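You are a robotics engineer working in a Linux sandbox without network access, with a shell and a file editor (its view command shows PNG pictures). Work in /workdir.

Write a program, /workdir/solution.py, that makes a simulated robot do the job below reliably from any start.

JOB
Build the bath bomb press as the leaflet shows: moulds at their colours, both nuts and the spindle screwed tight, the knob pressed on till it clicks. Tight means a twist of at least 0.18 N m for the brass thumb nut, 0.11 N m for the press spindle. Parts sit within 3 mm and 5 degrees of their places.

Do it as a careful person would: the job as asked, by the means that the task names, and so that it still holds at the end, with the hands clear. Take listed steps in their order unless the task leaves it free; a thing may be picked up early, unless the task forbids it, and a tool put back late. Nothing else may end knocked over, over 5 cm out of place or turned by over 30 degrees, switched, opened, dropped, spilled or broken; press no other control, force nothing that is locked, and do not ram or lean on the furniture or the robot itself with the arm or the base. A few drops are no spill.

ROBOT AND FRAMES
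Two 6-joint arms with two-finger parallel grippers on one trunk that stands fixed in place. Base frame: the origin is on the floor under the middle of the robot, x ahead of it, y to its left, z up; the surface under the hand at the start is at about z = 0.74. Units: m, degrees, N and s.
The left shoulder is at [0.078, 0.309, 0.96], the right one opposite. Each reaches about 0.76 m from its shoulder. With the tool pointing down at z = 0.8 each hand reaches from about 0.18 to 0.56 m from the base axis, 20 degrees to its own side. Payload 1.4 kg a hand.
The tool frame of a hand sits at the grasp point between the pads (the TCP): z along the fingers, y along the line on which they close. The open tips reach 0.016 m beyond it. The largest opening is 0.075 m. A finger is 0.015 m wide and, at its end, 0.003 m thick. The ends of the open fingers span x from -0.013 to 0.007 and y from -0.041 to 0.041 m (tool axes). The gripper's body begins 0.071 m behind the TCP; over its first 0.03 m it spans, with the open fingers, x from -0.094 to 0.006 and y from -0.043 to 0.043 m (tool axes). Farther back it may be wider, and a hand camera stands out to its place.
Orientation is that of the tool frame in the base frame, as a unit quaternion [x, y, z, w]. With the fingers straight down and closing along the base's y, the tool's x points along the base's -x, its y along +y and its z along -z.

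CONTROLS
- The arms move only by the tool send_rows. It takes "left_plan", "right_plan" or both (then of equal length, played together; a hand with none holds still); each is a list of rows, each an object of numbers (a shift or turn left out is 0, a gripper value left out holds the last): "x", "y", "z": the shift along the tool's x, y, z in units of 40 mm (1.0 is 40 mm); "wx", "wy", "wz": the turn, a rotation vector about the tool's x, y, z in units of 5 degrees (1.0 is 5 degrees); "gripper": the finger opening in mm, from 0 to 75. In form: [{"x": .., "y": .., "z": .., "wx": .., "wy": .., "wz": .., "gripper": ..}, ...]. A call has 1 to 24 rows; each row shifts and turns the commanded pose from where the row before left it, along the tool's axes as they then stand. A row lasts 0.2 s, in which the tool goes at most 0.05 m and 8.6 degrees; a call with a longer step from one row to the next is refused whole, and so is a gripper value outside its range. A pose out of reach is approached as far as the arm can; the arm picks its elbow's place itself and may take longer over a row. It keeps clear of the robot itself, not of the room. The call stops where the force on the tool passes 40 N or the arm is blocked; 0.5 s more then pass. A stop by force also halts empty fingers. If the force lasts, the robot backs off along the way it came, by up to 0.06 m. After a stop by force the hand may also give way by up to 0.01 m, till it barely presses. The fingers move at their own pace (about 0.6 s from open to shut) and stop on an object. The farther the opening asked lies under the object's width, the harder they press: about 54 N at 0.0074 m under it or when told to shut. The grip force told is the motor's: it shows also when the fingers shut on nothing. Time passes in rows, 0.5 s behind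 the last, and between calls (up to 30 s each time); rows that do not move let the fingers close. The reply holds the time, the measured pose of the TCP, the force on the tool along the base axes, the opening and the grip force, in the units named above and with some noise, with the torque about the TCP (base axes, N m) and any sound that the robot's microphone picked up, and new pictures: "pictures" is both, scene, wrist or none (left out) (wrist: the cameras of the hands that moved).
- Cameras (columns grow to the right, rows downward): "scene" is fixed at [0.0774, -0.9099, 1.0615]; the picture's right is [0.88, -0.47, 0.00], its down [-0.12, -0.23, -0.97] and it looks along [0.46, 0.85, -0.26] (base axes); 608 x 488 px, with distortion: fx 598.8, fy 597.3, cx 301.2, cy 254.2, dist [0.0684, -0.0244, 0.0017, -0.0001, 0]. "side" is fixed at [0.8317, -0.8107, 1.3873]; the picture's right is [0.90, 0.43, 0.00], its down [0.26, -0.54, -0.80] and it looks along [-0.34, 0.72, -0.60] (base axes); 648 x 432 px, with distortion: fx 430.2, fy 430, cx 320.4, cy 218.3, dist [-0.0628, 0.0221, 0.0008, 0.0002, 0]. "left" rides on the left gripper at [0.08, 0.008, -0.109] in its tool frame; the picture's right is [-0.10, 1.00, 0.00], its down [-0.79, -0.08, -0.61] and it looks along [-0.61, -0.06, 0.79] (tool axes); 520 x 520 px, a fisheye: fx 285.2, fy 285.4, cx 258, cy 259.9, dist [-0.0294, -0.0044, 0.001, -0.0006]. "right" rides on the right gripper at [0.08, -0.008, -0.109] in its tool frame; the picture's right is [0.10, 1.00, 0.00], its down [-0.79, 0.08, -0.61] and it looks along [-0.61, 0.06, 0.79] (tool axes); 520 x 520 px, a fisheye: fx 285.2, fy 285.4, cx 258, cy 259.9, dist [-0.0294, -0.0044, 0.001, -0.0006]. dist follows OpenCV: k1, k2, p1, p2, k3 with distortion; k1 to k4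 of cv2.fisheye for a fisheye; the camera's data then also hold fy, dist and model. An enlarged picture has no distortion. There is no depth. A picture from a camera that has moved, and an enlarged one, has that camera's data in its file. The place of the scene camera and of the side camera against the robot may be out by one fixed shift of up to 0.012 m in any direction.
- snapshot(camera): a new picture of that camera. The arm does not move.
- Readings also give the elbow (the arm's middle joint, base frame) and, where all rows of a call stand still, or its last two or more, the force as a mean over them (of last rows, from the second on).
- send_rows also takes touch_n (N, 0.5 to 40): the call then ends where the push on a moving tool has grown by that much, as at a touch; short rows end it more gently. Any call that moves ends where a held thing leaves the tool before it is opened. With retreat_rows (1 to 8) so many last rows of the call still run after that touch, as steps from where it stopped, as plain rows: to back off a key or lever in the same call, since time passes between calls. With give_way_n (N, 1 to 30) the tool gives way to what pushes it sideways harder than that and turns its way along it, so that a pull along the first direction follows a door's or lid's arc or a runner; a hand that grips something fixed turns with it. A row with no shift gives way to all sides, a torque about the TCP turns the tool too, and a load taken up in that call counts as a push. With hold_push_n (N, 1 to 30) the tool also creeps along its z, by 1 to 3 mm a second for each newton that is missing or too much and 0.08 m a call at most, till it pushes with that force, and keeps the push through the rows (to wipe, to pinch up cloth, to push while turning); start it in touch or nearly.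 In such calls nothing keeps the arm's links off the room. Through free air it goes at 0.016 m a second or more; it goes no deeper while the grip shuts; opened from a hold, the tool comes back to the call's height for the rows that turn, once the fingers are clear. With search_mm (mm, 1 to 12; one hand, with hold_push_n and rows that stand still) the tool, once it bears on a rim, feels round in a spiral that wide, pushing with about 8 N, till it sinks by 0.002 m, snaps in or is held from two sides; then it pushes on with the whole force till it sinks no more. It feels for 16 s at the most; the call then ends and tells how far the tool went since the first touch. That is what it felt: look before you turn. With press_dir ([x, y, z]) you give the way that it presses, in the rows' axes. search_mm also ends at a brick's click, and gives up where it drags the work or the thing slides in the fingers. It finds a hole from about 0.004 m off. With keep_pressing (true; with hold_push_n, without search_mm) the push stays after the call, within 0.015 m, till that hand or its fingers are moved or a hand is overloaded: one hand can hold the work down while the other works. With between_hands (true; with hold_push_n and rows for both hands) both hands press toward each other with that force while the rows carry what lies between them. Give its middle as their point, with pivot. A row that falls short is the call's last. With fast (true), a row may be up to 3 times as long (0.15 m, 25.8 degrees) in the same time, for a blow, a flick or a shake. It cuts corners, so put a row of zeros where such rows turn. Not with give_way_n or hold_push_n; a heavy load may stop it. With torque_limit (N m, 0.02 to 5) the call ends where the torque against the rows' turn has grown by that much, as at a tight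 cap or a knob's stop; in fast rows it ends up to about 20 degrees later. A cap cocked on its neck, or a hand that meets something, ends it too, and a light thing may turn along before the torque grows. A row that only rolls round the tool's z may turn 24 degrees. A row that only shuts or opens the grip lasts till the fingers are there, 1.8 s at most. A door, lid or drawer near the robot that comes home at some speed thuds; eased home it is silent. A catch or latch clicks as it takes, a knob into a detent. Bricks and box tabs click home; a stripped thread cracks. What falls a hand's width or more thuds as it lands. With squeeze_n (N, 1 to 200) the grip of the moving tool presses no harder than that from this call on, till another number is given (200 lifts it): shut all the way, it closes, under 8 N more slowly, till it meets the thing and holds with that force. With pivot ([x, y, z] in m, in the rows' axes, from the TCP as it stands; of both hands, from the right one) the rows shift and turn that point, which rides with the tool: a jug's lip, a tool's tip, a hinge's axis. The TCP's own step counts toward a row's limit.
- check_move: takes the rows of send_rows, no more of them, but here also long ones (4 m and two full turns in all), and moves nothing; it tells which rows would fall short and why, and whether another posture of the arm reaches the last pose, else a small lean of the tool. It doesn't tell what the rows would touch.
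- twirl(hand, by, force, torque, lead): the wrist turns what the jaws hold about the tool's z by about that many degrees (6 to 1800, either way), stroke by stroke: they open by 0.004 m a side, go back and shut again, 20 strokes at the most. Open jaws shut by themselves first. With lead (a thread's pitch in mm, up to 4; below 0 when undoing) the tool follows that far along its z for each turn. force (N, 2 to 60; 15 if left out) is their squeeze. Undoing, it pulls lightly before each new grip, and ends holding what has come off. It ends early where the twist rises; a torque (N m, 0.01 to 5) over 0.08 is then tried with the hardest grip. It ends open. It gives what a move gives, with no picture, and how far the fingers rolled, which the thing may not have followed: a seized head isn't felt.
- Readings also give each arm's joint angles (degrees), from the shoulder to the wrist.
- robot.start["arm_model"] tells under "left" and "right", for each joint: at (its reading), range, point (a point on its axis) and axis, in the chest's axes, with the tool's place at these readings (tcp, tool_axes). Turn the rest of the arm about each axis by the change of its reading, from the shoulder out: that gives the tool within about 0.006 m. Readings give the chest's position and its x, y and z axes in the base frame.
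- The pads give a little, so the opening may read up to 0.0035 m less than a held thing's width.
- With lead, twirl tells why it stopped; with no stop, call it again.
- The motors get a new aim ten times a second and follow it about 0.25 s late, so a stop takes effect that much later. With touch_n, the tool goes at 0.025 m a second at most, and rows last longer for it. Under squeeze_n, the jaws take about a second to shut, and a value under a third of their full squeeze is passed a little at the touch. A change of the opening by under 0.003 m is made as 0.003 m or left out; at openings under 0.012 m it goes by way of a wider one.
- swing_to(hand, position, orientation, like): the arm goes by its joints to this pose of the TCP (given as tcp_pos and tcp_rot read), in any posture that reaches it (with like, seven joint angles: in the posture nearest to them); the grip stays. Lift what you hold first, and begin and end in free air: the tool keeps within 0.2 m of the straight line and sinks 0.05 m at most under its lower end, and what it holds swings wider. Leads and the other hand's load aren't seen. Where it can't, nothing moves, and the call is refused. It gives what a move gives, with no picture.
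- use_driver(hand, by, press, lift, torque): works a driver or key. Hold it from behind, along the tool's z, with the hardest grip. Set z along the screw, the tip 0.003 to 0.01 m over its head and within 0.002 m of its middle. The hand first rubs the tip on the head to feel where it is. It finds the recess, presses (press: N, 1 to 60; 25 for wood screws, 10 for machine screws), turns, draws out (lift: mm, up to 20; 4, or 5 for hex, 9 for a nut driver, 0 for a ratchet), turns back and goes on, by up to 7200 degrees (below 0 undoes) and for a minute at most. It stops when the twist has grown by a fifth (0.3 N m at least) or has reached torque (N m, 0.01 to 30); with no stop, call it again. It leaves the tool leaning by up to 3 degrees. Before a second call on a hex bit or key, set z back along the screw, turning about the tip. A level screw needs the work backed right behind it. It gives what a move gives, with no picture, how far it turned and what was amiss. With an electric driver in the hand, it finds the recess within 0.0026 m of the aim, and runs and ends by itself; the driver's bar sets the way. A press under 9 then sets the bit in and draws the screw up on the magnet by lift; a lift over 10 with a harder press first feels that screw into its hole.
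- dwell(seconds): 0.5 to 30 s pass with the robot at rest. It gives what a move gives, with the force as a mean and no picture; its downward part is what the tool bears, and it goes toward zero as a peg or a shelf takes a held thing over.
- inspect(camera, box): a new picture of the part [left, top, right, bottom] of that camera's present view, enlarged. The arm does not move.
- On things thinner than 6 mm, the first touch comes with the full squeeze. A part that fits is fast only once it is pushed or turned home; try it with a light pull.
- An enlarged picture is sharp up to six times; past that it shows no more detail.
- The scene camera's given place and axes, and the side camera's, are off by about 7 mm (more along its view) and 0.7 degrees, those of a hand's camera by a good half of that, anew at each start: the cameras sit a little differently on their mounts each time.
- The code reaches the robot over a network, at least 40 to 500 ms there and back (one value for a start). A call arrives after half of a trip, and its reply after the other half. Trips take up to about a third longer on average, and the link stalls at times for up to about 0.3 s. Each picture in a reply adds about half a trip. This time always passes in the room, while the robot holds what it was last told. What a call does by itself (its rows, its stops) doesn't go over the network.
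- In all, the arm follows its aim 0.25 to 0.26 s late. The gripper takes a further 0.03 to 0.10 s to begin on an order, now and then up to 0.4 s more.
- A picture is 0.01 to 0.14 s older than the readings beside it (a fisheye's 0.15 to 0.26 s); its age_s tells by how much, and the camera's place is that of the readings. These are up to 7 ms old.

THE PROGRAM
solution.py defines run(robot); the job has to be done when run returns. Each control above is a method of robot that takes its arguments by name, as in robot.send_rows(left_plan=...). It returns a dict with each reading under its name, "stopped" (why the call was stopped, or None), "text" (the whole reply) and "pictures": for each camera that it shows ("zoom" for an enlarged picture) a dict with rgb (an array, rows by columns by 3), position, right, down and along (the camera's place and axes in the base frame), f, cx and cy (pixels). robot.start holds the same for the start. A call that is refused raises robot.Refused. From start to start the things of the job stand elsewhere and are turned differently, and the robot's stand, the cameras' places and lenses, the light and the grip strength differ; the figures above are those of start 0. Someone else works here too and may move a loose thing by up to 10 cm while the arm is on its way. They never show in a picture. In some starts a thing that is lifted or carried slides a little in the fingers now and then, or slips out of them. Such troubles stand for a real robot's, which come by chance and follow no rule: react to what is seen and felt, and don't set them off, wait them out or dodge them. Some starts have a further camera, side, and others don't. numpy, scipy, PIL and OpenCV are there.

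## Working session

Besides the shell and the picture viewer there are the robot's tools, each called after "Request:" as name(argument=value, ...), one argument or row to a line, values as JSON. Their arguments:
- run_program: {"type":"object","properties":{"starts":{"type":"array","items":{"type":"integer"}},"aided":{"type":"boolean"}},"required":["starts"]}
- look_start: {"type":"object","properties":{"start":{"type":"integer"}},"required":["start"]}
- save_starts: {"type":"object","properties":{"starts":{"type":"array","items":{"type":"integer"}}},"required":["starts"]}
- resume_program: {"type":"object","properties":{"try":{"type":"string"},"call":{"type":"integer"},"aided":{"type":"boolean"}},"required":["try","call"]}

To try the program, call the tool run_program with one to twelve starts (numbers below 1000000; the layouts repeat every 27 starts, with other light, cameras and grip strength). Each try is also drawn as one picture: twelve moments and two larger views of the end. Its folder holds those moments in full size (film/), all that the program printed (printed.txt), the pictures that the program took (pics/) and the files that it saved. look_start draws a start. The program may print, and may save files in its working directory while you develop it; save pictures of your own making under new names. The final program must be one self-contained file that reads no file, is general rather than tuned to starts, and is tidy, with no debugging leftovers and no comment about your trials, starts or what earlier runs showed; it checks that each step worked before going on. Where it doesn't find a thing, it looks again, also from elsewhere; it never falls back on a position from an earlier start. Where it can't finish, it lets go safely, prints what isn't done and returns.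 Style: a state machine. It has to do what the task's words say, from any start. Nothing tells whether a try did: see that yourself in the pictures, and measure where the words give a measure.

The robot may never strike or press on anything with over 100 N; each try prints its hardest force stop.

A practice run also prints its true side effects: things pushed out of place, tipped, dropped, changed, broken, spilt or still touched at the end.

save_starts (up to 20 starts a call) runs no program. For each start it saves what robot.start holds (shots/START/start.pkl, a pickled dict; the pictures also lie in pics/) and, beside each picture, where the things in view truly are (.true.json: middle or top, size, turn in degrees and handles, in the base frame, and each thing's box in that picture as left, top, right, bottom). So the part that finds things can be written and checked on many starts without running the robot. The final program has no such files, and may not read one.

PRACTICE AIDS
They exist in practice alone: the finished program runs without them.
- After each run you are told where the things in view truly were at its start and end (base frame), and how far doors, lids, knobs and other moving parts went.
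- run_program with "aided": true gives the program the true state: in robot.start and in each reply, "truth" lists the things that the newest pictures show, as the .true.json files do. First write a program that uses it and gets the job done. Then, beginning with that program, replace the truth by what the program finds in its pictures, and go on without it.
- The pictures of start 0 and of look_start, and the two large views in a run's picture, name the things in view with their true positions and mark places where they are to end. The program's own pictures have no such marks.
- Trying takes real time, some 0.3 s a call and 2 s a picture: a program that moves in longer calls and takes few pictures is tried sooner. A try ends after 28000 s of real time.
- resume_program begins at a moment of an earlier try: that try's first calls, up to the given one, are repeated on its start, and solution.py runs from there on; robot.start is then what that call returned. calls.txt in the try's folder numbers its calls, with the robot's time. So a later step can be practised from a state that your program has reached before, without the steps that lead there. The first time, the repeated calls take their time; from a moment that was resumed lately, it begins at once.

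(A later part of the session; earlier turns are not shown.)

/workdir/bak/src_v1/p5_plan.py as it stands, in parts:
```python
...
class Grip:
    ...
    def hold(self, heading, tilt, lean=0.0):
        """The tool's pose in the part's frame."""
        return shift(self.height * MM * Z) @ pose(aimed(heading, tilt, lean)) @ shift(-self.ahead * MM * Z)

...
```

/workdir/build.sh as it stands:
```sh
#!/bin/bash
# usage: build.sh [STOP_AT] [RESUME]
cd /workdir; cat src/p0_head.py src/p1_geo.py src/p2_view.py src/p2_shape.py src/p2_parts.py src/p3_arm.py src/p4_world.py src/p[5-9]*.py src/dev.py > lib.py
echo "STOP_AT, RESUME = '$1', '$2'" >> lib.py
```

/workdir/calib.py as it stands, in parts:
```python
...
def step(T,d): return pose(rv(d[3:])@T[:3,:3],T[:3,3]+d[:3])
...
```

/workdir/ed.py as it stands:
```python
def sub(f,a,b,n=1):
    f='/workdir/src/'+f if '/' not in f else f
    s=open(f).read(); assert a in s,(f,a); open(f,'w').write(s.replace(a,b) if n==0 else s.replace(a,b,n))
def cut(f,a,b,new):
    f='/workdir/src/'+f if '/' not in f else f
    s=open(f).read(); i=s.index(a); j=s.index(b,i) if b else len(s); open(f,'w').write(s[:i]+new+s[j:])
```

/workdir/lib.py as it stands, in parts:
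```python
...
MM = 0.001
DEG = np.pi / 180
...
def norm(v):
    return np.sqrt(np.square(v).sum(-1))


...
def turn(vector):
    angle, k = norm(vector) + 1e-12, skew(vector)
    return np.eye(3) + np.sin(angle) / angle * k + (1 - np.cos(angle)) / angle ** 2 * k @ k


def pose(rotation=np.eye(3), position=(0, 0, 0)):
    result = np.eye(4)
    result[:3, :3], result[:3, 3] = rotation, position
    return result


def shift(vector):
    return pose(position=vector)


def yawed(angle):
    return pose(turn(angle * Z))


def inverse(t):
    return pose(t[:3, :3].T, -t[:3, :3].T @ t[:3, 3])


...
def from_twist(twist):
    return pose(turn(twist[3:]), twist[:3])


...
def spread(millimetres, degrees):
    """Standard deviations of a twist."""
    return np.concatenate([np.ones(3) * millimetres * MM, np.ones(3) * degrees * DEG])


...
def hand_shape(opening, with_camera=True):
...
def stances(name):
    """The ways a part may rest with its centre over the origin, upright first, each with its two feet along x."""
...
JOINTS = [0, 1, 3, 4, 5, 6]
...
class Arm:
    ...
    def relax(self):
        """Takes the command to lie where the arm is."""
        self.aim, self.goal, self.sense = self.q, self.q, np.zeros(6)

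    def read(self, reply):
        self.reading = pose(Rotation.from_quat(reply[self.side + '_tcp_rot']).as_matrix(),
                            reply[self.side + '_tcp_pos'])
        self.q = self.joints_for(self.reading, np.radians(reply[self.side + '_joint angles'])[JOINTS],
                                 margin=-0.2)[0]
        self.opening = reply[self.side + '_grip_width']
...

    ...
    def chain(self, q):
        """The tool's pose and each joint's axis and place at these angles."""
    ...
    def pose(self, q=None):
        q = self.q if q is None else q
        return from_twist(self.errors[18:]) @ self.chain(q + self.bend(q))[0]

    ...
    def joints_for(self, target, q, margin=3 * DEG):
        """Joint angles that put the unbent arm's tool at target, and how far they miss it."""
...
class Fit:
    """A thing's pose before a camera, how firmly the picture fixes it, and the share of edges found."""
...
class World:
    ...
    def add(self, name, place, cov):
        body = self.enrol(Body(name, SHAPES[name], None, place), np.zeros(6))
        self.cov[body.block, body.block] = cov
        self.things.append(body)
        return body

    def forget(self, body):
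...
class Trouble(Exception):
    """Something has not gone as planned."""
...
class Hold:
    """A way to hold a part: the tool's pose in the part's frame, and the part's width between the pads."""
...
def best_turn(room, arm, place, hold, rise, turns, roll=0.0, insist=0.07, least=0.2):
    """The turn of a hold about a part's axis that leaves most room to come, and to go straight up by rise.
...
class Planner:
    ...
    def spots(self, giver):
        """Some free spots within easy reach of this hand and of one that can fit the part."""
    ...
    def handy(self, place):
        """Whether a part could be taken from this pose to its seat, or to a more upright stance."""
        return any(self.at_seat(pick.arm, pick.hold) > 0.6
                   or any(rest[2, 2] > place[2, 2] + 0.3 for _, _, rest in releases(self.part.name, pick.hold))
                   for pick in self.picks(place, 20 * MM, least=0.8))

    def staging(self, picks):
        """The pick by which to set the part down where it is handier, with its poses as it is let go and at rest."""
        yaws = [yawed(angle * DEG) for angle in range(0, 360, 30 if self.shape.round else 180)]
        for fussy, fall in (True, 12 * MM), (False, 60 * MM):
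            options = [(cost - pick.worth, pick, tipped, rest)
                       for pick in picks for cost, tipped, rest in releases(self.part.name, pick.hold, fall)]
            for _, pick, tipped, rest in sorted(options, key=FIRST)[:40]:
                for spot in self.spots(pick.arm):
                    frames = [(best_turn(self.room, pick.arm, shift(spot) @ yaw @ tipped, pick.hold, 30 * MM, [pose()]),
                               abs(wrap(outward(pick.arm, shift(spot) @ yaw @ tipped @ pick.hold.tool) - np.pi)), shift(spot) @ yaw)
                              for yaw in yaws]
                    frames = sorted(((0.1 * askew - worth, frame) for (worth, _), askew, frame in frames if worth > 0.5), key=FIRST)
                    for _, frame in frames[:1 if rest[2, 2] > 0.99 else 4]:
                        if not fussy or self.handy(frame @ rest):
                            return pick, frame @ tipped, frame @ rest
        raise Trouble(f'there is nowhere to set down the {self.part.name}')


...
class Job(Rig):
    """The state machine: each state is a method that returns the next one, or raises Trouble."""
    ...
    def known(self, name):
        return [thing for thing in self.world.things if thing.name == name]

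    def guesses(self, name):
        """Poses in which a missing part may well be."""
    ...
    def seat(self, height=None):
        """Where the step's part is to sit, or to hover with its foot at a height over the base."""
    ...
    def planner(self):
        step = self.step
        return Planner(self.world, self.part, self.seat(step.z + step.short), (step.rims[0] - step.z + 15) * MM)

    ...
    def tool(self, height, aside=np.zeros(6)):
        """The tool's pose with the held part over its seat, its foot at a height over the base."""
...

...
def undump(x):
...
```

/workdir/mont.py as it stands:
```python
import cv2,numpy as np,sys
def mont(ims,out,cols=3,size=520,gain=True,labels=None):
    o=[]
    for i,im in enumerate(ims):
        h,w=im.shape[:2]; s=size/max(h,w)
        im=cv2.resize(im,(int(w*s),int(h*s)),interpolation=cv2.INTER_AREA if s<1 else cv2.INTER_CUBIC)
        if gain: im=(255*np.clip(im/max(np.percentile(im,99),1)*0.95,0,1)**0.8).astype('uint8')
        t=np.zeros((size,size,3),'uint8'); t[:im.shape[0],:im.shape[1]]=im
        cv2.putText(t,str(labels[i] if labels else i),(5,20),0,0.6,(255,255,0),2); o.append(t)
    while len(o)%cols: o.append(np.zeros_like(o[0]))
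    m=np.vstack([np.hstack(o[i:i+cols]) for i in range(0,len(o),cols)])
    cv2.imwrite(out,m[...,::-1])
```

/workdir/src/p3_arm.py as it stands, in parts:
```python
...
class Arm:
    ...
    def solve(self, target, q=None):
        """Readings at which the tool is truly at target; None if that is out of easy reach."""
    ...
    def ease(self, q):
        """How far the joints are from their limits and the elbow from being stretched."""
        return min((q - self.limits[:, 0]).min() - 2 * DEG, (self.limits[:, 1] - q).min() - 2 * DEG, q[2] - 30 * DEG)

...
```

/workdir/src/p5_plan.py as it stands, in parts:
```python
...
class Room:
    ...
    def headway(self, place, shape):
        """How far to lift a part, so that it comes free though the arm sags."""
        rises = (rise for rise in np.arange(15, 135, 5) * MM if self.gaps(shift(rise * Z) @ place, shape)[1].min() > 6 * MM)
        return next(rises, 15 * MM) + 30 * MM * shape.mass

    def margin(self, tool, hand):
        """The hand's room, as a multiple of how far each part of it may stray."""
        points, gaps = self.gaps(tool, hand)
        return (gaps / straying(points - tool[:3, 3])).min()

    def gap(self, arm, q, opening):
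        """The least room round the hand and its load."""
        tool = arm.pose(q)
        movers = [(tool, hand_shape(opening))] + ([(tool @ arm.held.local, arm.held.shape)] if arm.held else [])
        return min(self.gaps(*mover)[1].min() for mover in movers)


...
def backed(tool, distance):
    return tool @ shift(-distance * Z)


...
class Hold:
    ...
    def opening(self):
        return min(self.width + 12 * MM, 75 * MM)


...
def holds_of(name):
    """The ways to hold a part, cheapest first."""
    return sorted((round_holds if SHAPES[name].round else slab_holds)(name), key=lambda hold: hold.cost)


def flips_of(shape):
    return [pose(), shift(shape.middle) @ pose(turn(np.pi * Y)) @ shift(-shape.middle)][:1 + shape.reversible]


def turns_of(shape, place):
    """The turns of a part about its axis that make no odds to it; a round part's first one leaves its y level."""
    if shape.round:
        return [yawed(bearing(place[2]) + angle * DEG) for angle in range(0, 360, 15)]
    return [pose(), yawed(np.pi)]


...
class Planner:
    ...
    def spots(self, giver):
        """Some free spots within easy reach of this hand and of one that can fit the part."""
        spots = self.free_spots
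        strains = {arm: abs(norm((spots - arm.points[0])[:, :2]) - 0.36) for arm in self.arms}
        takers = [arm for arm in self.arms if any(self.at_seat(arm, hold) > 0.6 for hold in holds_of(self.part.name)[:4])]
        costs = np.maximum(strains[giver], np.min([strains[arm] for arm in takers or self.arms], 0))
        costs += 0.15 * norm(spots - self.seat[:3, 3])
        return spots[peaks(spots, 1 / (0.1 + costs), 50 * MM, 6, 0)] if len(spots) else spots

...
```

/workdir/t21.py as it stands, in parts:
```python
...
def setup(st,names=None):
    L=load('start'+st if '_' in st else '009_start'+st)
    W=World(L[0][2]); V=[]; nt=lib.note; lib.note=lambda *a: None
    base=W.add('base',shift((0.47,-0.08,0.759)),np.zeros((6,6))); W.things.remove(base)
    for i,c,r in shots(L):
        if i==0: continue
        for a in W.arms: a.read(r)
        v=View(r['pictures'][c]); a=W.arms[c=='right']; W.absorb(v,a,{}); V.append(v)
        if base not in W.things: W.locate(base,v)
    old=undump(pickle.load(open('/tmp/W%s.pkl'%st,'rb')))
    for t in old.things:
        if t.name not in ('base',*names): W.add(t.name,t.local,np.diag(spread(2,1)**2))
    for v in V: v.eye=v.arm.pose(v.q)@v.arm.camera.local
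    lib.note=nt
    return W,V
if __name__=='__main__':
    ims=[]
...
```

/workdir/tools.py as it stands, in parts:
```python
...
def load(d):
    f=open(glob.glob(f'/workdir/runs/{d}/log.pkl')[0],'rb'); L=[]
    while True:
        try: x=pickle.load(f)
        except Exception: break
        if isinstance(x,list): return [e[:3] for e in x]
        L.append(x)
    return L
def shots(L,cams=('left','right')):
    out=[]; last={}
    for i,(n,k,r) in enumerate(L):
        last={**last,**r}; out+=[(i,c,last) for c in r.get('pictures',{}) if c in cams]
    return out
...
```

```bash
            ways = {arm: [arm.goal] if arm.empty() else self.line(arm, goal @ holds[arm]) for arm in self.arms}
            self.glide(ways, 15 * MM, free=False)
        self.grip(self.arms, 40 * MM)
        self.glide({arm: self.line(arm, backed(arm.pose(), 70 * MM)) for arm in self.arms}, 18 * MM)
        self.eyes = self.arms
        if not self.watch():
            raise Trouble('the base is not where it was put')
        self.part = None
        return self.choose

    # ---- taking a part

    def grasp(self):
        arm, part, hold = self.arm, self.part, self.hold
        self.watched, self.eyes, planned = {part: NUDGE}, [arm], part.pose() @ hold.tool
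        self.park(self.other(arm))
        self.travel(arm, backed(planned, APPROACH), hold.opening())
        for distance in 25, 0, 0, 0:
            if not self.watch():
                raise Trouble(f'the {part.name} is not where it was')
            tool = part.pose() @ hold.tool
            miss = to_twist(inverse(tool) @ arm.pose())
            note('  at grasp', miss / spread(1, 1))  # dev
            if (abs(miss[:3]) < np.array([2, 2, 1.5]) * MM).all():
                break
            if distance and Room(self.world, part, arm).margin(tool, hand_shape(hold.opening())) < -0.3:
                raise Trouble(f'there is no room to take the {part.name}')
            self.slide(arm, backed(tool, distance * MM))
        self.take(arm, part, hold.width)
        self.watched = {}
        self.rise(arm, Room(self.world, *self.arms).headway(part.pose(), part.shape))
        self.look(arm)
        note('  in hand', to_twist(part.local @ hold.tool) / spread(1, 1))  # dev
        return self.bring if self.direct and not self.belied(part) else self.set_down

    def belied(self, body):
        """Whether the last picture should have shown a thing well, and did not."""
        return body.fit is not None and body.fit.count > 40 and body.fit.merit() < 0.35

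    def watch(self):
        """Looks with the hands that are near; gives whether any of them saw the part."""
        sightings = []
        for arm in self.eyes:
            self.look(arm)
            sightings.append(self.part.seen())
        return any(sightings)

    def in_hand(self):
        return Hold(inverse(self.part.local), self.arm.opening)

    def set_down(self):
        """Puts the part on a free spot, from where it is easier to fit."""
        arm, part = self.arm, self.part
        _, place, rest = self.planner().staging([Pick(0, arm, self.in_hand())])
        note('  stage', place[:3, 3] / MM, place[:3, 2], rest[:3, 2])  # dev
        self.watched, self.eyes = {}, [arm]
        self.park(self.other(arm))
        self.travel(arm, shift(25 * MM * Z) @ place @ inverse(part.local))
        self.look(arm)
        self.slide(arm, shift(6 * MM * Z) @ place @ inverse(part.local))
        self.slide(arm, shift(-1.5 * MM * Z) @ place @ inverse(part.local), 3 * MM, free=False)
        note('  set down', to_twist(inverse(place) @ part.pose()) / spread(1, 1))  # dev
        self.let_go(arm, None)
        part.local = shift((part.local - place)[:3, 3] * (1, 1, 0)) @ rest
        self.world.loosen(part, spread((2, 2, 1), 2))
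        self.watched = {part: NUDGE}
        if not self.watch():
            self.lose(part)
        return self.choose

    # ---- fitting it

    def tool(self, height, aside=np.zeros(6)):
        """The tool's pose with the held part over its seat, its foot at a height over the base."""
        return self.seat(height) @ from_twist(aside) @ self.spin @ inverse(self.part.local)

    def off(self, height):
        """The held part's twist from that place."""
        return to_twist(inverse(self.seat(height)) @ self.part.pose() @ inverse(self.spin))

    def bring(self):
        """Holds the part over its seat; the other hand looks at the far end of a long one."""
        arm, part, step, planner = self.arm, self.part, self.step, self.planner()
        wishes = {'roll': -100 * DEG, 'insist': 2} if step.torque and part.local[2, 2] < -0.99 else {}
        _, self.spin = best_turn(planner.room, arm, planner.seat, self.in_hand(), planner.rise,
                                 turns_of(part.shape, planner.seat), least=-0.6, **wishes)
        if self.spin is None:
            raise Trouble(f'the {part.name} sits badly in the fingers')
        self.watched = {self.base: NUDGE}
        self.travel(arm, self.tool(step.rims[0] + 15))
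        self.look(arm)
        if self.belied(self.base):
            self.lose(self.base)
            raise Trouble('the base is not where it was')
        if not part.shape.round:
            helper = self.other(arm)
            end = min(carry(part.pose(), np.outer((1, -1), POST * MM * Y)), key=lambda end: norm(end - helper.points[0]))
            for tool in itertools.islice(vantages(self.world, helper, end, 0.17), 1):
                self.travel(helper, tool)
                self.look(helper)
                self.eyes = [arm, helper]
        return self.enter

    def align(self, height, play, aside):
        """Nudges the hovering part till its holes or its foot lie true over the seat."""
        reach = 0 if self.part.shape.round else POST * MM
        for attempt in range(5):
            miss = self.off(height) - aside
            note('    align', miss / spread(1, 1))  # dev
            if norm([abs(miss[0]) + reach * abs(miss[5]), miss[1]]) < play * MM and abs(miss[2]) < 2.5 * MM:
                break
            kept = miss * (0, 0, 0, 1, reach == 0, reach == 0) * (attempt > 0 and norm(miss[3:5]) < 1 * DEG)
            self.slide(self.arm, self.tool(height, aside + kept), 6 * MM)

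    def enter(self):
        """Passes each rim; where the part lands on one, it tries again a little to the side."""
        arm, part, step = self.arm, self.part, self.step
        for rim in step.rims:
            play = step.play if rim == step.rims[-1] else 1.2
            for attempt in range(8):
                aside = 0.8 * MM * max(attempt - 1, 0) ** 0.5 * np.append(turn(2.4 * attempt * Z)[0], np.zeros(3))
                self.align(rim + 4, 2 * play, aside)
                self.watch()
                self.align(rim + 4, play, aside)
                aside[3:] = self.off(rim)[3:] * (1, 1, part.shape.round)
                self.slide(arm, self.tool(max(rim - 6, step.z - 1), aside), 3 * MM, free=False)
                self.watch()
                note('  entered', self.off(rim) / spread(1, 1))  # dev
                if self.off(rim)[2] < -2.5 * MM:
                    break
                self.slide(arm, self.tool(rim + 4))
            else:
                raise Trouble(f'the {part.name} does not go in')
        return self.press if step.name == 'knob' else self.lower

    def lower(self):
        arm, step = self.arm, self.step
        for push in 1, 6:
            self.slide(arm, self.tool(step.z + step.short - push), 8 * MM, free=False)
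            self.watch()
            note('  seated', self.off(step.z) / spread(1, 1))  # dev
            if self.off(step.z + step.short)[2] < 2.5 * MM:
                break
        else:
            raise Trouble(f'the {step.name} sticks')
        if not step.torque:
            return self.release
        if self.part.local[2, 2] < -0.99:
            self.idle = []
            return self.screw
        self.let_go(arm, self.base)
        return self.regrip

    def release(self):
        self.watched = {self.base: NUDGE, self.part: SETTLE}
        self.let_go(self.arm, self.base)
        if not (self.watch() and self.sits()):
            raise Trouble(f'the {self.part.name} does not sit in its place')
        return self.tick_off

    # ---- fastening it

    def arc(self, push=0.0):
        """The joints for a clockwise stroke round the part, held from above and pushed down by so many millimetres."""
        arm, way = self.arm, []
        place = self.seat((inverse(self.base.pose()) @ self.part.pose())[2, 3] / MM)
        for share in np.linspace(0, 1, 27):
            turned = shift(-push * (1 + share) * MM * Z) @ place @ yawed(outward(arm, place) + (130 - 260 * share) * DEG)
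            way.append(arm.solve(turned @ holds_of(self.step.name)[0].tool))
        way = [q for q in way if q is not None and abs(arm.roll(q)) < 103 * DEG]
        if not way:
            raise Trouble(f'the {self.step.name} is out of reach')
        return way

    def regrip(self):
        """Sets the open fingers, from straight above, round a part that stands on its thread or stub."""
        arm, self.hold = self.arm, holds_of(self.step.name)[0]
        self.watched, self.eyes, self.idle = {self.base: NUDGE, self.part: SETTLE}, [arm], []
        self.park(self.other(arm))
        for distance in 30, 0:
            way = self.arc()
            tool = backed(arm.pose(way[0 if self.step.torque else len(way) // 2]), distance * MM)
            if distance:
                self.travel(arm, tool, self.hold.opening())
            else:
                self.slide(arm, tool)
            if not self.watch():
                raise Trouble(f'the {self.step.name} is not where it was')
        return self.screw if self.step.torque else self.press

    def screw(self):
        """One stroke, with a grip so light that it slips before the thread can strip."""
        arm = self.arm
        self.disown(arm, self.base)
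        way = [q for q in self.arc(1) if arm.roll(q) > arm.roll(arm.q) + 3 * DEG] or [arm.q]
        stopped = self.glide({arm: way}, 130 * MM, 0, free=False, squeeze_n=12, fast=True, torque_limit=0.15)
        note('   turned', stopped, arm.twist, arm.opening, round(arm.roll(arm.q) / DEG), self.part.local[2, 3] / MM - self.step.z)  # dev
        if abs(arm.opening - self.hold.width) > 6 * MM:
            raise Trouble(f'the fingers missed the {self.step.name}')
        if stopped or arm.twist > 0.14:
            return self.tighten
        self.idle.append(arm.twist)
        self.part.local = shift(-0.8 * MM * Z) @ self.part.local
        self.world.loosen(self.part, spread((0.1, 0.1, 0.4), 0.1))
        return self.rewind

    def rewind(self):
        arm = self.arm
        if len(self.idle) > 24:
            raise Trouble(f'the {self.step.name} does not come tight')
        way = [q for q in self.arc()[::-1] if arm.roll(q) < arm.roll(arm.q) - 3 * DEG] or [arm.q]
        self.glide({arm: way}, 130 * MM, self.hold.opening(), fast=True)
        self.look(arm)
        return self.screw

    def tighten(self):
        """Turns on by degrees with the full grip, till the twist is well over the one asked and the joints' own."""
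        arm, twists = self.arm, [0.0]
        self.grip([arm], 0)
        start, own = arm.pose(), max(np.median(self.idle or [0]), 0.03)
        for angle in range(1, 60):
            q = arm.solve(start @ yawed(angle * DEG), arm.q)
            if q is None or angle > 12 and max(twists[-6:]) < own + 0.07:
                break
            self.glide({arm: [q]}, 10 * MM, free=False)
            twists.append(arm.twist)
            note('   twist', angle, arm.twist, round(arm.roll(arm.q) / DEG, 1))  # dev
            if np.mean(twists[-2:]) > self.step.torque + own + max(0.13 - 0.0015 * angle, 0.07):
                self.ease_off(arm)
                return self.release
        self.ease_off(arm)
        self.idle.append(own)
        return self.rewind

    def press(self):
        """Pushes the knob down, harder and harder, till it is heard to snap on."""
        arm, self.heard = self.arm, ''
        self.disown(arm, self.base)
        self.grip([arm], 0)
        start = arm.pose()
        for depth in np.arange(7, 64, 7) * MM:
            self.slide(arm, shift(-depth * Z) @ start, 4 * MM, free=False)
            note('   pressed', depth, arm.push, self.heard)  # dev
            if arm.push > 29 or any(sound in self.heard for sound in CLICKS):
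                break
        self.ease_off(arm)
        if not any(sound in self.heard for sound in CLICKS):
            raise Trouble('the knob has not clicked')
        return self.release

    # ---- when things go wrong

    def recover(self):
        """Gets the hands into free air, and sees whether the part is still where it is thought to be."""
        self.step.troubles += 1
        if self.step.troubles > PATIENCE + 2 * bool(self.arm.held):
            return self.finish
        if self.arm.empty():
            self.disown(self.arm, None)
        for arm in self.arms:
            if not arm.held and arm.opening < 70 * MM and arm.pose()[2, 3] < 0.93:
                self.grip([arm], min(max(arm.opening + 12 * MM, 40 * MM), 75 * MM))
            if arm.held:
                self.rise(arm, Room(self.world, *self.arms).headway(arm.held.pose(), arm.held.shape) + 10 * MM)
            elif arm.pose()[2, 3] < 0.93:
                self.rise(arm, 45 * MM)
        if self.part in self.world.things:
            self.watched = {self.part: NUDGE if self.part is self.base else SETTLE}
            self.eyes = self.arms if self.part is self.base else [self.arm]
            if not self.watch() and not self.arm.held:
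                self.lose(self.part)
        return self.choose

    def finish(self):
        """Lowers and lets go what is still held, clears the hands and tells what is left to do."""
        arm = self.arm
        if arm.held:
            with contextlib.suppress(Trouble):
                height = carry(arm.held.pose(), arm.held.shape.cloud)[:, 2].min() - TABLE
                self.glide({arm: self.line(arm, shift(-height * Z) @ arm.pose())}, 5 * MM, free=False, touch_n=8)
        for arm in self.arms:
            with contextlib.suppress(Trouble):
                if arm.held or self.step and arm.pose()[2, 3] < 0.93:
                    self.let_go(arm, None)
            with contextlib.suppress(Trouble):
                self.park(arm)
        undone = [step.name for step in self.steps if not step.part]
        print('Not done: ' + ', '.join(undone) if undone else 'The press is built.')
E
cat > src/p8_run.py <<'E'


def run(robot):
    job = Job(robot)
    state = job.survey
    while state:
        try:
            state = state()
        except (Trouble, np.linalg.LinAlgError) as trouble:
            print(f'Trouble with the {job.step.name}: {trouble}')
            state = job.recover
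E
cat > /tmp/e.py <<'E'
from ed import *
sub('p0_head.py',"import itertools\n","import contextlib\nimport itertools\n")
sub('p0_head.py',"lru_cache\n","lru_cache\nfrom operator import itemgetter\n")
sub('p0_head.py',"X, Y, Z = np.eye(3)\n","X, Y, Z = np.eye(3)\nFIRST = itemgetter(0)\n")
sub('p2_parts.py',"POST = 137.0\n","POST = 137.0\nSPINDLE_STAND = np.array([39.6, -65, 4])\n")
sub('p3_arm.py',"""        self.twist = reply[self.side + '_ft_torque'][2]
""","""        self.twist, self.push = reply[self.side + '_ft_torque'][2], reply[self.side + '_contact_force'][2]

    def empty(self):
        return self.opening < 4 * MM
""")
sub('p7_job.py',"PATIENCE = 10\n","PATIENCE = 10\nCLICKS = ('snap', 'click')\n")
cut('p4_world.py',"    def find(self","    def sweep(",'''    def find(self, names, views, guesses=(), upset=False):
        """Searches the pictures for things, first at the guesses, and adds those found.

        With upset it also looks for things that are knocked over or lie on other things.
        """
        for view in views:
            view.eye = view.arm.pose(view.q) @ view.arm.camera.local
        wanted, claims = list(names), []

        def accept(merit, name, place, cov, guessed):
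            if name in wanted and (guessed or not self.taken(SHAPES[name], place)):
                note('  found', name, round(merit, 2), place[:3, 3] / MM, place[:3, 2])  # dev
                self.add(name, place, cov)
                wanted.remove(name)

        for name in dict.fromkeys(names):
            for index, place in enumerate(itertools.chain(guesses, self.leads(name, names.count(name), views, upset))):
                guessed = index < len(guesses)
                if guessed or not self.taken(SHAPES[name], place):
                    merit, place, cov = self.claim(name, place, views, upset)
                    claims.append((merit, name, place, cov, guessed))
                    if merit > (0.78 if upset else 0.7):
                        accept(*claims.pop())
                if name not in wanted:
                    break
        for claim in sorted(claims, key=FIRST, reverse=True):
            if claim[0] > (0.6 if upset else 0.52):
                accept(*claim)
        note('  unsure', *['%s %.2f %s' % (c[1], c[0], (c[2][:3, 3] / MM).round()) for c in sorted(claims, key=FIRST, reverse=True) if c[1] in wanted][:3])  # dev

    def leads(self, name, count, views, upset):
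        """Places worth a closer fit."""
        shape, tiles = SHAPES[name], grid(np.arange(0.22, 0.77, 0.06), np.arange(-0.69, 0.52, 0.06), [TABLE])
        if upset:
            tiles = np.vstack([tiles, *(thing.deck(tiles) for thing in self.things if thing.shape.deck is not None)])
        rests, leads = resting_poses(name, upset), []
        for view in views:
            near = norm(tiles - view.eye[:3, 3]) < 0.42 if view.focus is None else norm((tiles - view.focus)[:, :2]) < 0.16
            leads += self.sweep(view, shape, rests, tiles[near], count + (12 if upset else 2))
        yield from distinct(leads, 20)

''')
sub('p4_world.py',"body.scatter(doubt), view.screens)","body.scatter(doubt),\n                                view.screens + self.screens(view.arm.camera.pose()))")
sub('p2_parts.py',"shape = Shape(0.05, round=True)","shape = Shape(0.05, round=True, deck=35.3)")
cut('dev.py',"def run(robot)","SKIP = ()",'''def run(robot):
    global REC
    REC = Rec(robot)
    if RESUME:
        job, state = restore(RESUME); job.robot = REC; [setattr(a.hand,'shape',hand_shape(a.opening)) for a in job.arms]; REC.n = int(RESUME[-8:-4])
    else:
        job = Job(REC); state = job.survey
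    REC.job = job; t0 = time.time(); said = []
    try:
        while state:
            checkpoint(job, state); REC.state = state.__name__
            try:
                state = state()
            except Trouble as trouble:
                note('TROUBLE', trouble); said.append('%d %s: %s' % (REC.n, job.step.name, str(trouble)[-45:])); state = job.recover
    except Exception:
        note(traceback.format_exc()); print(traceback.format_exc()[-300:])
    print('%.0f s real, %.0f s;' % (time.time() - t0, REC.clock), '; '.join(said[:12]))
DROP = {}
''')
sub('dev.py',"""            r = getattr(s.r, n)(**k);""","""            j = s.__dict__.get('job'); key = j and j.arm.side + '_plan'
            if j and j.arm.held and s.state in ('bring', 'set_down') and len(k.get(key, ())) > 7:
                w = next((w for w in DROP if w in j.step.name and DROP[w]), None)
                if w:
                    share = DROP[w].pop(0)
                    if share is not None:
                        rows = [dict(r) for r in k[key][:max(3, int(share * len(k[key])))]]; rows[-2]['gripper'] = 75; note('DROP', share)
                        f(**{key: rows}) if False else None
                        r = s.r.send_rows(**{key: rows}); s.put((n, {key: rows}, r)); s.n += 1
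                        r = s.r.send_rows(**{key: [{'gripper': 0}]}); r = dict(r, stopped='the held thing left the tool'); s.put((n, {}, r)); s.n += 1; return r
            r = getattr(s.r, n)(**k);""")
sub('dev.py',"""                        f(**{key: rows}) if False else None\n""","")
sub('dev.py',"        if isinstance(o, (list, tuple)): return type(o)(go(e) for e in o)\n        if isinstance(o, dict): return","        if isinstance(o, (list, tuple, set)): return type(o)(go(e) for e in o)\n        if isinstance(o, dict): return")
E
PYTHONPATH=. python /tmp/e.py; ./build.sh; python -c "
from lib import *
for n in ('pink lower mould','pink upper mould','sleeve','tube','nut','spindle','knob','plate','bar'):
    H=holds_of(n); print(n,len(H),sorted({(round(h.width*1000),int(round(np.degrees(np.arctan2(h.tool[0,2],-h.tool[2,2]))))) for h in H if abs(np.degrees(np.arctan2(h.tool[0,2],-h.tool[2,2])))%30<1e-3 or True})[::12] if SHAPES[n].round else '')
"
```

```text
runs/019_start0/notes.txt: 496  898   felt [-0.17  1.11 -4.24  0.02  0.12 -0.22]
runs/019_start0/notes.txt: 497  898   entered [-0.72  1.83 -4.    0.16  0.2  -0.11]
runs/019_start0/notes.txt: 513  918   left [ 0.13  1.14 -0.7   1.36 -0.35 -0.92]
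runs/018_start0/notes.txt: 350    0   route left 0.94 0.0
runs/018_start0/notes.txt: 356  598   felt [-0.02  0.75 -3.93 -0.08  0.17 -0.11]
runs/018_start0/notes.txt: 357  598   entered [ 0.16  0.58 -3.89 -0.19  0.09 -0.16]
runs/018_start0/notes.txt: 359  600   seated [-0.05  0.47  6.05 -0.21 -0.03 -0.28]
runs/018_start0/notes.txt: 405  715   left [  0.04  -0.44  -0.22  -1.91  -0.23 148.87]
runs/018_start0/notes.txt: 405  715   route left 0.921 0.0
runs/018_start0/notes.txt: 428  753   felt [-0.29  0.62 -4.8   0.02  0.17 -0.18]
runs/018_start0/notes.txt: 429  753   entered [ 0.44  0.32 -4.82 -0.17  0.12 -0.23]
runs/018_start0/notes.txt: 431  756   seated [-0.27  2.28  9.43 -0.07 -0.17  0.26]
runs/018_start0/notes.txt: 475  866   left [ 0.38  1.08 -0.85  1.04 -0.11  0.18]
pink lower mould 231 [(44, -95), (44, -35), (44, 25), (44, 85), (54, -165), (54, -105), (54, -45), (54, 15), (54, 75), (54, 135)]
pink upper mould 232 [(44, -180), (44, -120), (44, -60), (44, 140), (54, -165), (54, -105), (54, -45), (54, 15), (54, 75), (54, 135)]
sleeve 74 [(55, -90), (55, -30), (55, 30), (55, 90)]
tube 74 [(21, -90), (21, -30), (21, 30), (21, 90)]
nut 146 [(29, -180), (29, -120), (29, -60), (29, 0), (29, 60), (29, 120), (29, 180)]
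spindle 146 [(28, -180), (28, -120), (28, -60), (28, 0), (28, 60), (28, 120), (28, 180)]
knob 146 [(55, -180), (55, -120), (55, -60), (55, 0), (55, 60), (55, 120), (55, 180)]
plate 816 
bar 816 
```

```bash
cd /workdir; export OMP_NUM_THREADS=1; cat > /tmp/e.py <<'E'
from ed import *
cut('p5_plan.py',"                for spot in self.spots(pick.arm):","        raise Trouble(f'there is nowhere",'''                hold = Hold(tipped @ pick.hold.tool, pick.hold.width)
                for spot in self.spots(pick.arm):
                    untried = yaws
                    for _ in range(1 if rest[2, 2] > 0.99 else 4):
                        _, yaw = best_turn(self.room, pick.arm, shift(spot), hold, 30 * MM, untried, least=0.5)
                        if yaw is not None and (not fussy or self.handy(shift(spot) @ yaw @ rest)):
                            return pick, shift(spot) @ yaw @ tipped, shift(spot) @ yaw @ rest
                        untried = [] if yaw is None else [other for other in untried if other is not yaw]
''')
E
PYTHONPATH=. python /tmp/e.py; ./build.sh
cat > fake.py <<'E'
import lib
from lib import *
from tools import *
import sys,time
class Fake:
    class Refused(Exception): pass
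    def __init__(s,J): s.J=J; s.rows=0; s.calls=0; s.looks=0; s.C={a:a.chain(a.aim)[0] for a in J.arms}; s.q={a:a.aim for a in J.arms}; s.g={a:a.opening for a in J.arms}
    def reply(s):
        r={'stopped':None,'text':'','heard':'snap'}
        for a in s.J.arms:
            r[a.side+'_tcp_pos']=s.C[a][:3,3]; r[a.side+'_tcp_rot']=Rotation.from_matrix(s.C[a][:3,:3]).as_quat(); j=np.zeros(7); j[JOINTS]=np.degrees(s.q[a]); r[a.side+'_joint angles']=j; r[a.side+'_grip_width']=s.g[a]
            r[a.side+'_ft_torque']=[0,0,0.5]; r[a.side+'_contact_force']=[0,0,0]
        return r
    def send_rows(s,**k):
        s.calls+=1; s.rows+=max(len(k.get(a.side+'_plan',[])) for a in s.J.arms); m=3 if k.get('fast') else 1
        for a in s.J.arms:
            for row in k.get(a.side+'_plan',[]):
                t=np.array([row.get(x,0) for x in('x','y','z','wx','wy','wz')])*spread(40,5)
                assert norm(t[:3])<0.05*m and norm(t[3:])<8.6*DEG*m,t
                s.C[a]=s.C[a]@from_twist(t); s.q[a]=a.joints_for(s.C[a],s.q[a],-0.2)[0]
                if 'gripper' in row: s.g[a]=row['gripper']*MM or (0.012 if s.J.step.name=='base' else s.J.hold.width)
        return s.reply()
def look(J,arm,*a):
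    J.robot.looks+=1
    for t in J.world.things: t.fit=Fit(None,None,None,0.9,0.9,100,0)
Job.look=look
_w=Job.watch
def watch(J):
    if J.robot.state=='release': J.part.local=inverse(J.base.pose())@J.seat()
    return _w(J)
Job.watch=watch
def make(st):
    class R: start=load('009_start'+st)[0][2]
    J=Job(R); J.world=W=undump(pickle.load(open('/tmp/W%s.pkl'%st,'rb'))); J.left,J.right=J.arms=W.arms; J.arm=J.right; J.base=J.known('base')[0]
    for a in J.arms: a.hand.shape=hand_shape(a.opening); a.relax()
    for t in J.known('spindle'):
        if t.local[1,3]>0: W.forget(t)
    if not J.known('spindle'): W.add('spindle',{'27':shift((.591,-.509,.74)),'28':shift((.583,-.612,.74)),'32':shift((.579,-.552,.74)),'43':shift((.475,-.528,.74)),'46':shift((.66,-.53,.74))@yawed(2.5)@stances('spindle')[2][0]}.get(st,J.guesses('spindle')[0]),np.eye(6)*1e-6)
    if len(J.known('tube'))<2: W.add('tube',shift((.554,-.372,.753))@pose(turn(78*DEG*Y)),np.eye(6)*1e-6)
    J.robot=Fake(J); return J
def short(n): return n[:1]+n[-11:-9] if ' m' in n else n[:3]
def play(J,until=lambda J:False,verbose=False):
    out=[]; state=J.choose
    def nt(*a):
        if a[0]=='  route' and a[3]<-4: out.append('r%.0f'%a[3])
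        if a[0]=='  stage': out.append('(%d,%d|%.0f>%.0f)'%(a[1][0],a[1][1],np.degrees(np.arccos(a[2][2].clip(-1,1))),np.degrees(np.arccos(a[3][2].clip(-1,1)))))
        if verbose: print(*a)
    lib.note=nt
    while state and not until(J):
        J.robot.state=state.__name__; nt('==',state.__name__,J.step and J.step.name)
        if state.__name__=='grasp': out.append('%s:%s%.0f'%(short(J.part.name),J.arm.side[0],np.degrees(np.arccos(-J.hold.tool[2,2].clip(-1,1)))))
        if state.__name__=='finish' and J.step: out.append('GAVE UP'); break
        try: state=state()
        except Trouble as e: out.append('TROUBLE(%s)'%e); state=J.recover
    return out
if __name__=='__main__':
    for st in sys.argv[2:]:
        J=make(st); t0=time.time(); out=play(J,verbose=sys.argv[1]=='v')
        print(st,'cpu %.0f robot %.0fs looks %d'%(time.time()-t0,J.robot.rows*0.2+J.robot.calls*0.8,J.robot.looks),*out,flush=True)
E
(timeout 550 python fake.py q 27 28 29 32 33 36 > /tmp/a.txt 2>&1 &  timeout 550 python fake.py q 41 43 46 49 51 52 > /tmp/b.txt 2>&1; wait); cat /tmp/a.txt /tmp/b.txt | cut -c1-700
```

```text
The press is built.
27 cpu 43 robot 718s looks 200 tlo:l5 ylo:l5 plo:l5 sle:l25 sle:l25 sle:l45 tup:l0 yup:l0 pup:l0 tub:r20 tub:r25 pla:r21 (400,-79|0>0) pla:r0 bar:r27 (399,-80|16>0) bar:r0 nut:r0 nut:r0 (400,0|0>0) nut:l0 spi:r25 kno:r0
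The press is built.
28 cpu 46 robot 673s looks 194 tlo:l5 ylo:l5 plo:l5 sle:l25 sle:l20 sle:l40 tup:l0 yup:l0 pup:l0 tub:r20 tub:r25 pla:r10 bar:r65 (385,-459|49>0) bar:r0 nut:r0 nut:r0 (400,0|0>0) nut:l0 spi:r35 kno:r0
29 cpu 46 robot 439s looks 147 tlo:l5 ylo:l5 plo:l5 sle:l30 sle:l30 sle:l45 tup:l0 yup:l0 pup:l0 tub:r20 tub:r25 pla:r11 (400,-79|0>0) pla:r0 TROUBLE(the bar is out of reach) TROUBLE(the bar is out of reach) TROUBLE(the bar is out of reach) TROUBLE(the bar is out of reach) TROUBLE(the bar is out of reach) TROUBLE(the bar is out of reach) TROUBLE(the bar is out of reach) TROUBLE(the bar is out of reach) TROUBLE(the bar is out of reach) TROUBLE(the bar is out of reach) TROUBLE(the bar is out of reach) GAVE UP
The press is built.
32 cpu 42 robot 727s looks 200 tlo:l5 ylo:l5 plo:l5 sle:l35 sle:l30 sle:l35 tup:l0 yup:l15 pup:l0 tub:r20 tub:r25 pla:r11 (400,-159|0>0) pla:r0 bar:r22 (399,-160|16>0) r-7 bar:r0 nut:r0 nut:r0 (400,-19|0>0) nut:l0 spi:r30 kno:r5
The press is built.
33 cpu 36 robot 710s looks 201 tlo:l5 ylo:l5 plo:l5 sle:l25 sle:l20 sle:l55 tup:l0 yup:l0 pup:l0 tub:r20 tub:r25 pla:r30 (360,-500|0>0) pla:r0 bar:r32 (360,-500|16>0) bar:r0 nut:r0 nut:r0 (400,0|0>0) nut:l0 spi:r15 kno:r0
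The press is built.
36 cpu 38 robot 694s looks 198 tlo:l5 ylo:l5 plo:l5 sle:l30 sle:l25 sle:l20 tup:l0 yup:l0 pup:l0 tub:r20 tub:r65 pla:r14 (401,-79|19>0) pla:r0 bar:r27 (360,-500|16>0) bar:r0 nut:r0 nut:r0 (400,0|0>0) nut:l0 spi:r15 kno:r10
The press is built.
41 cpu 42 robot 695s looks 198 tlo:l5 ylo:l5 plo:l5 sle:l25 sle:l25 sle:l25 tup:l0 yup:l0 pup:l0 tub:r20 tub:r25 pla:r10 bar:r25 (399,-79|16>0) bar:r0 nut:r0 nut:r0 (400,0|0>0) nut:l0 spi:r10 kno:r0
The press is built.
43 cpu 44 robot 708s looks 198 tlo:l5 ylo:l5 plo:l5 sle:l30 sle:l30 sle:l0 tup:l0 yup:l0 pup:l0 tub:r20 tub:r25 pla:r21 (340,-500|0>0) pla:r0 bar:r22 (399,-80|16>0) bar:r0 nut:r0 nut:r0 (400,0|0>0) nut:l0 spi:r5 kno:r10
The press is built.
46 cpu 43 robot 713s looks 199 tlo:l5 ylo:l5 plo:l5 sle:l30 sle:l30 sle:l25 tup:l20 yup:l0 pup:l0 tub:r20 tub:r25 pla:r21 (400,-139|0>0) r-21 pla:r0 bar:r27 (399,-140|16>0) r-5 bar:r0 nut:r0 nut:r0 (400,0|0>0) nut:l0 spi:r45 kno:r5
The press is built.
49 cpu 44 robot 693s looks 202 tlo:l5 ylo:l5 plo:l5 sle:l35 sle:l25 sle:l40 tup:l0 yup:l10 pup:l0 tub:r20 tub:r25 pla:r11 (400,-159|0>0) pla:r0 bar:r27 (399,-160|16>0) bar:r0 nut:r0 nut:r0 (400,-19|0>0) nut:l0 spi:r20 kno:r10
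The press is built.
51 cpu 37 robot 698s looks 202 tlo:l5 ylo:l5 plo:l5 sle:l35 sle:l30 sle:l40 tup:l0 yup:l0 pup:l0 tub:r25 tub:r25 pla:r11 (400,-179|0>0) pla:r10 bar:r27 (399,-180|16>0) r-9 bar:r0 nut:r0 (400,0|0>0) nut:l0 nut:r0 spi:r0 kno:r0
The press is built.
52 cpu 45 robot 700s looks 200 tlo:l5 ylo:l5 plo:l5 sle:l30 sle:l25 sle:l50 tup:l0 yup:l0 pup:l0 tub:r20 tub:r20 pla:r11 (400,-139|0>0) pla:r10 bar:r22 (399,-139|16>0) bar:r0 nut:r0 nut:r5 (400,0|0>0) nut:l0 spi:r20 kno:r0
```

```bash
cd /workdir; export OMP_NUM_THREADS=1; sed -i 's/costs += 0.15 \* norm(spots - self.seat/costs += 0.3 * norm(spots - self.seat/' src/p5_plan.py; ./build.sh; cat > t24.py <<'E'
from fake import *
import fake
J=make('29'); play(J,until=lambda J:J.step.name=='bar' and J.robot.state=='choose'); P=J.planner(); b=J.part; print(b.pose()); print([(t.name,(t.pose()[:3,3]*1000).round()) for t in J.world.things if 'tray' in t.name])
print('headway',P.room.headway(b.pose(),b.shape))
res=[]
for h in holds_of('bar'):
    for fl in flips_of(b.shape):
      for sp in turns_of(b.shape,b.pose()):
        t=b.pose()@fl@sp@h.tool
        if t[2,2]<-0.3:
            q=J.right.solve(t)
            if q is not None: res.append((round(P.room.margin(t,hand_shape(h.opening())),2),round(J.right.ease(q)/DEG),round(h.cost,2),h.width,t[:3,2].round(2),[J.right.solve(x,q) is not None for x in (backed(t,0.05),shift(0.03*Z)@t)]))
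for r in sorted(res,key=lambda r:-min(r[0],(r[1]-3)/4))[:6]: print(r)
_r=lib.route
def route(room,arm,goal,op):
    w=_r(room,arm,goal,op)
    if arm.held and arm.held.name=='plate':
        cs=[arm.q,*w]
        for a,b in itertools.pairwise(cs):
            print([(tuple((arm.pose(a+s*(b-a))[:3,3]*1000).astype(int).tolist()),int(room.gap(arm,a+s*(b-a),op)*1000)) for s in np.linspace(0,1,5)])
    return w
lib.route=route
J=make('46'); play(J,until=lambda J:J.step.name=='bar')
print([(t.name,(t.pose()[:3,3]*1000).round()) for t in J.world.things if t.parent is None])
E
python t24.py; python - <<'E'
from tools import *
L=load('009_start29'); S=shots(L); ims=[r['pictures'][c]['rgb'] for i,c,r in S if i]; mont([ims[0][:400],ims[2][:400],ims[5][:400]],'v/a.png',3,640)
E
```

```text
[[ 1.   -0.1  -0.    0.66]
 [ 0.1   0.99  0.04 -0.16]
 [ 0.   -0.04  1.    0.75]
 [ 0.    0.    0.    1.  ]]
[('cream tray', array([ 511., -383.,  739.])), ('blue tray', array([612., -83., 739.])), ('black tray', array([539., 237., 743.]))]
headway 0.025799999999999997
(np.float64(0.02), 17, 1.38, np.float64(0.03), array([ 0.42,  0.01, -0.91]), [True, True])
(np.float64(-0.0), 11, 1.42, np.float64(0.03), array([ 0.36,  0.35, -0.86]), [True, True])
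(np.float64(-0.01), 36, 2.07, np.float64(0.014), array([ 0.77, -0.12, -0.63]), [True, True])
(np.float64(-0.06), 36, 1.67, np.float64(0.014), array([ 0.77, -0.12, -0.63]), [True, True])
(np.float64(-0.06), 34, 2.13, np.float64(0.014), array([ 0.76,  0.05, -0.64]), [True, True])
(np.float64(-0.07), 16, 1.32, np.float64(0.03), array([ 0.4 ,  0.18, -0.9 ]), [True, True])
[((585, -129, 801), 26), ((581, -131, 836), 30), ((576, -133, 871), 30), ((567, -135, 906), 30), ((556, -138, 939), 30)]
[((556, -138, 939), 30), ((474, -114, 928), 30), ((402, -124, 925), 1), ((354, -149, 930), 26), ((328, -169, 939), 30)]
[((328, -169, 939), 30), ((351, -156, 905), 23), ((370, -146, 868), 30), ((387, -138, 828), 27), ((400, -134, 785), 17)]
[((404, -140, 790), 27), ((410, -137, 826), 30), ((412, -136, 863), 30), ((410, -137, 901), 30), ((404, -140, 939), 30)]
[((404, -140, 939), 30), ((383, -102, 940), 30), ((359, -66, 940), 30), ((330, -33, 940), 30), ((298, -3, 939), 30)]
[((298, -3, 939), 30), ((298, -3, 933), 30), ((298, -3, 926), 27), ((298, -3, 920), 21), ((298, -3, 913), 14)]
[('base', array([298.,  -2., 759.])), ('bar', array([ 654., -123.,  754.])), ('nut', array([ 477., -435.,  743.])), ('nut', array([ 469., -373.,  743.])), ('knob', array([ 464., -507.,  742.])), ('blue tray', array([ 612., -123.,  740.])), ('cream tray', array([ 504., -449.,  739.])), ('black tray', array([545., 205., 742.])), ('spindle', array([ 691., -553.,  754.]))]
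```

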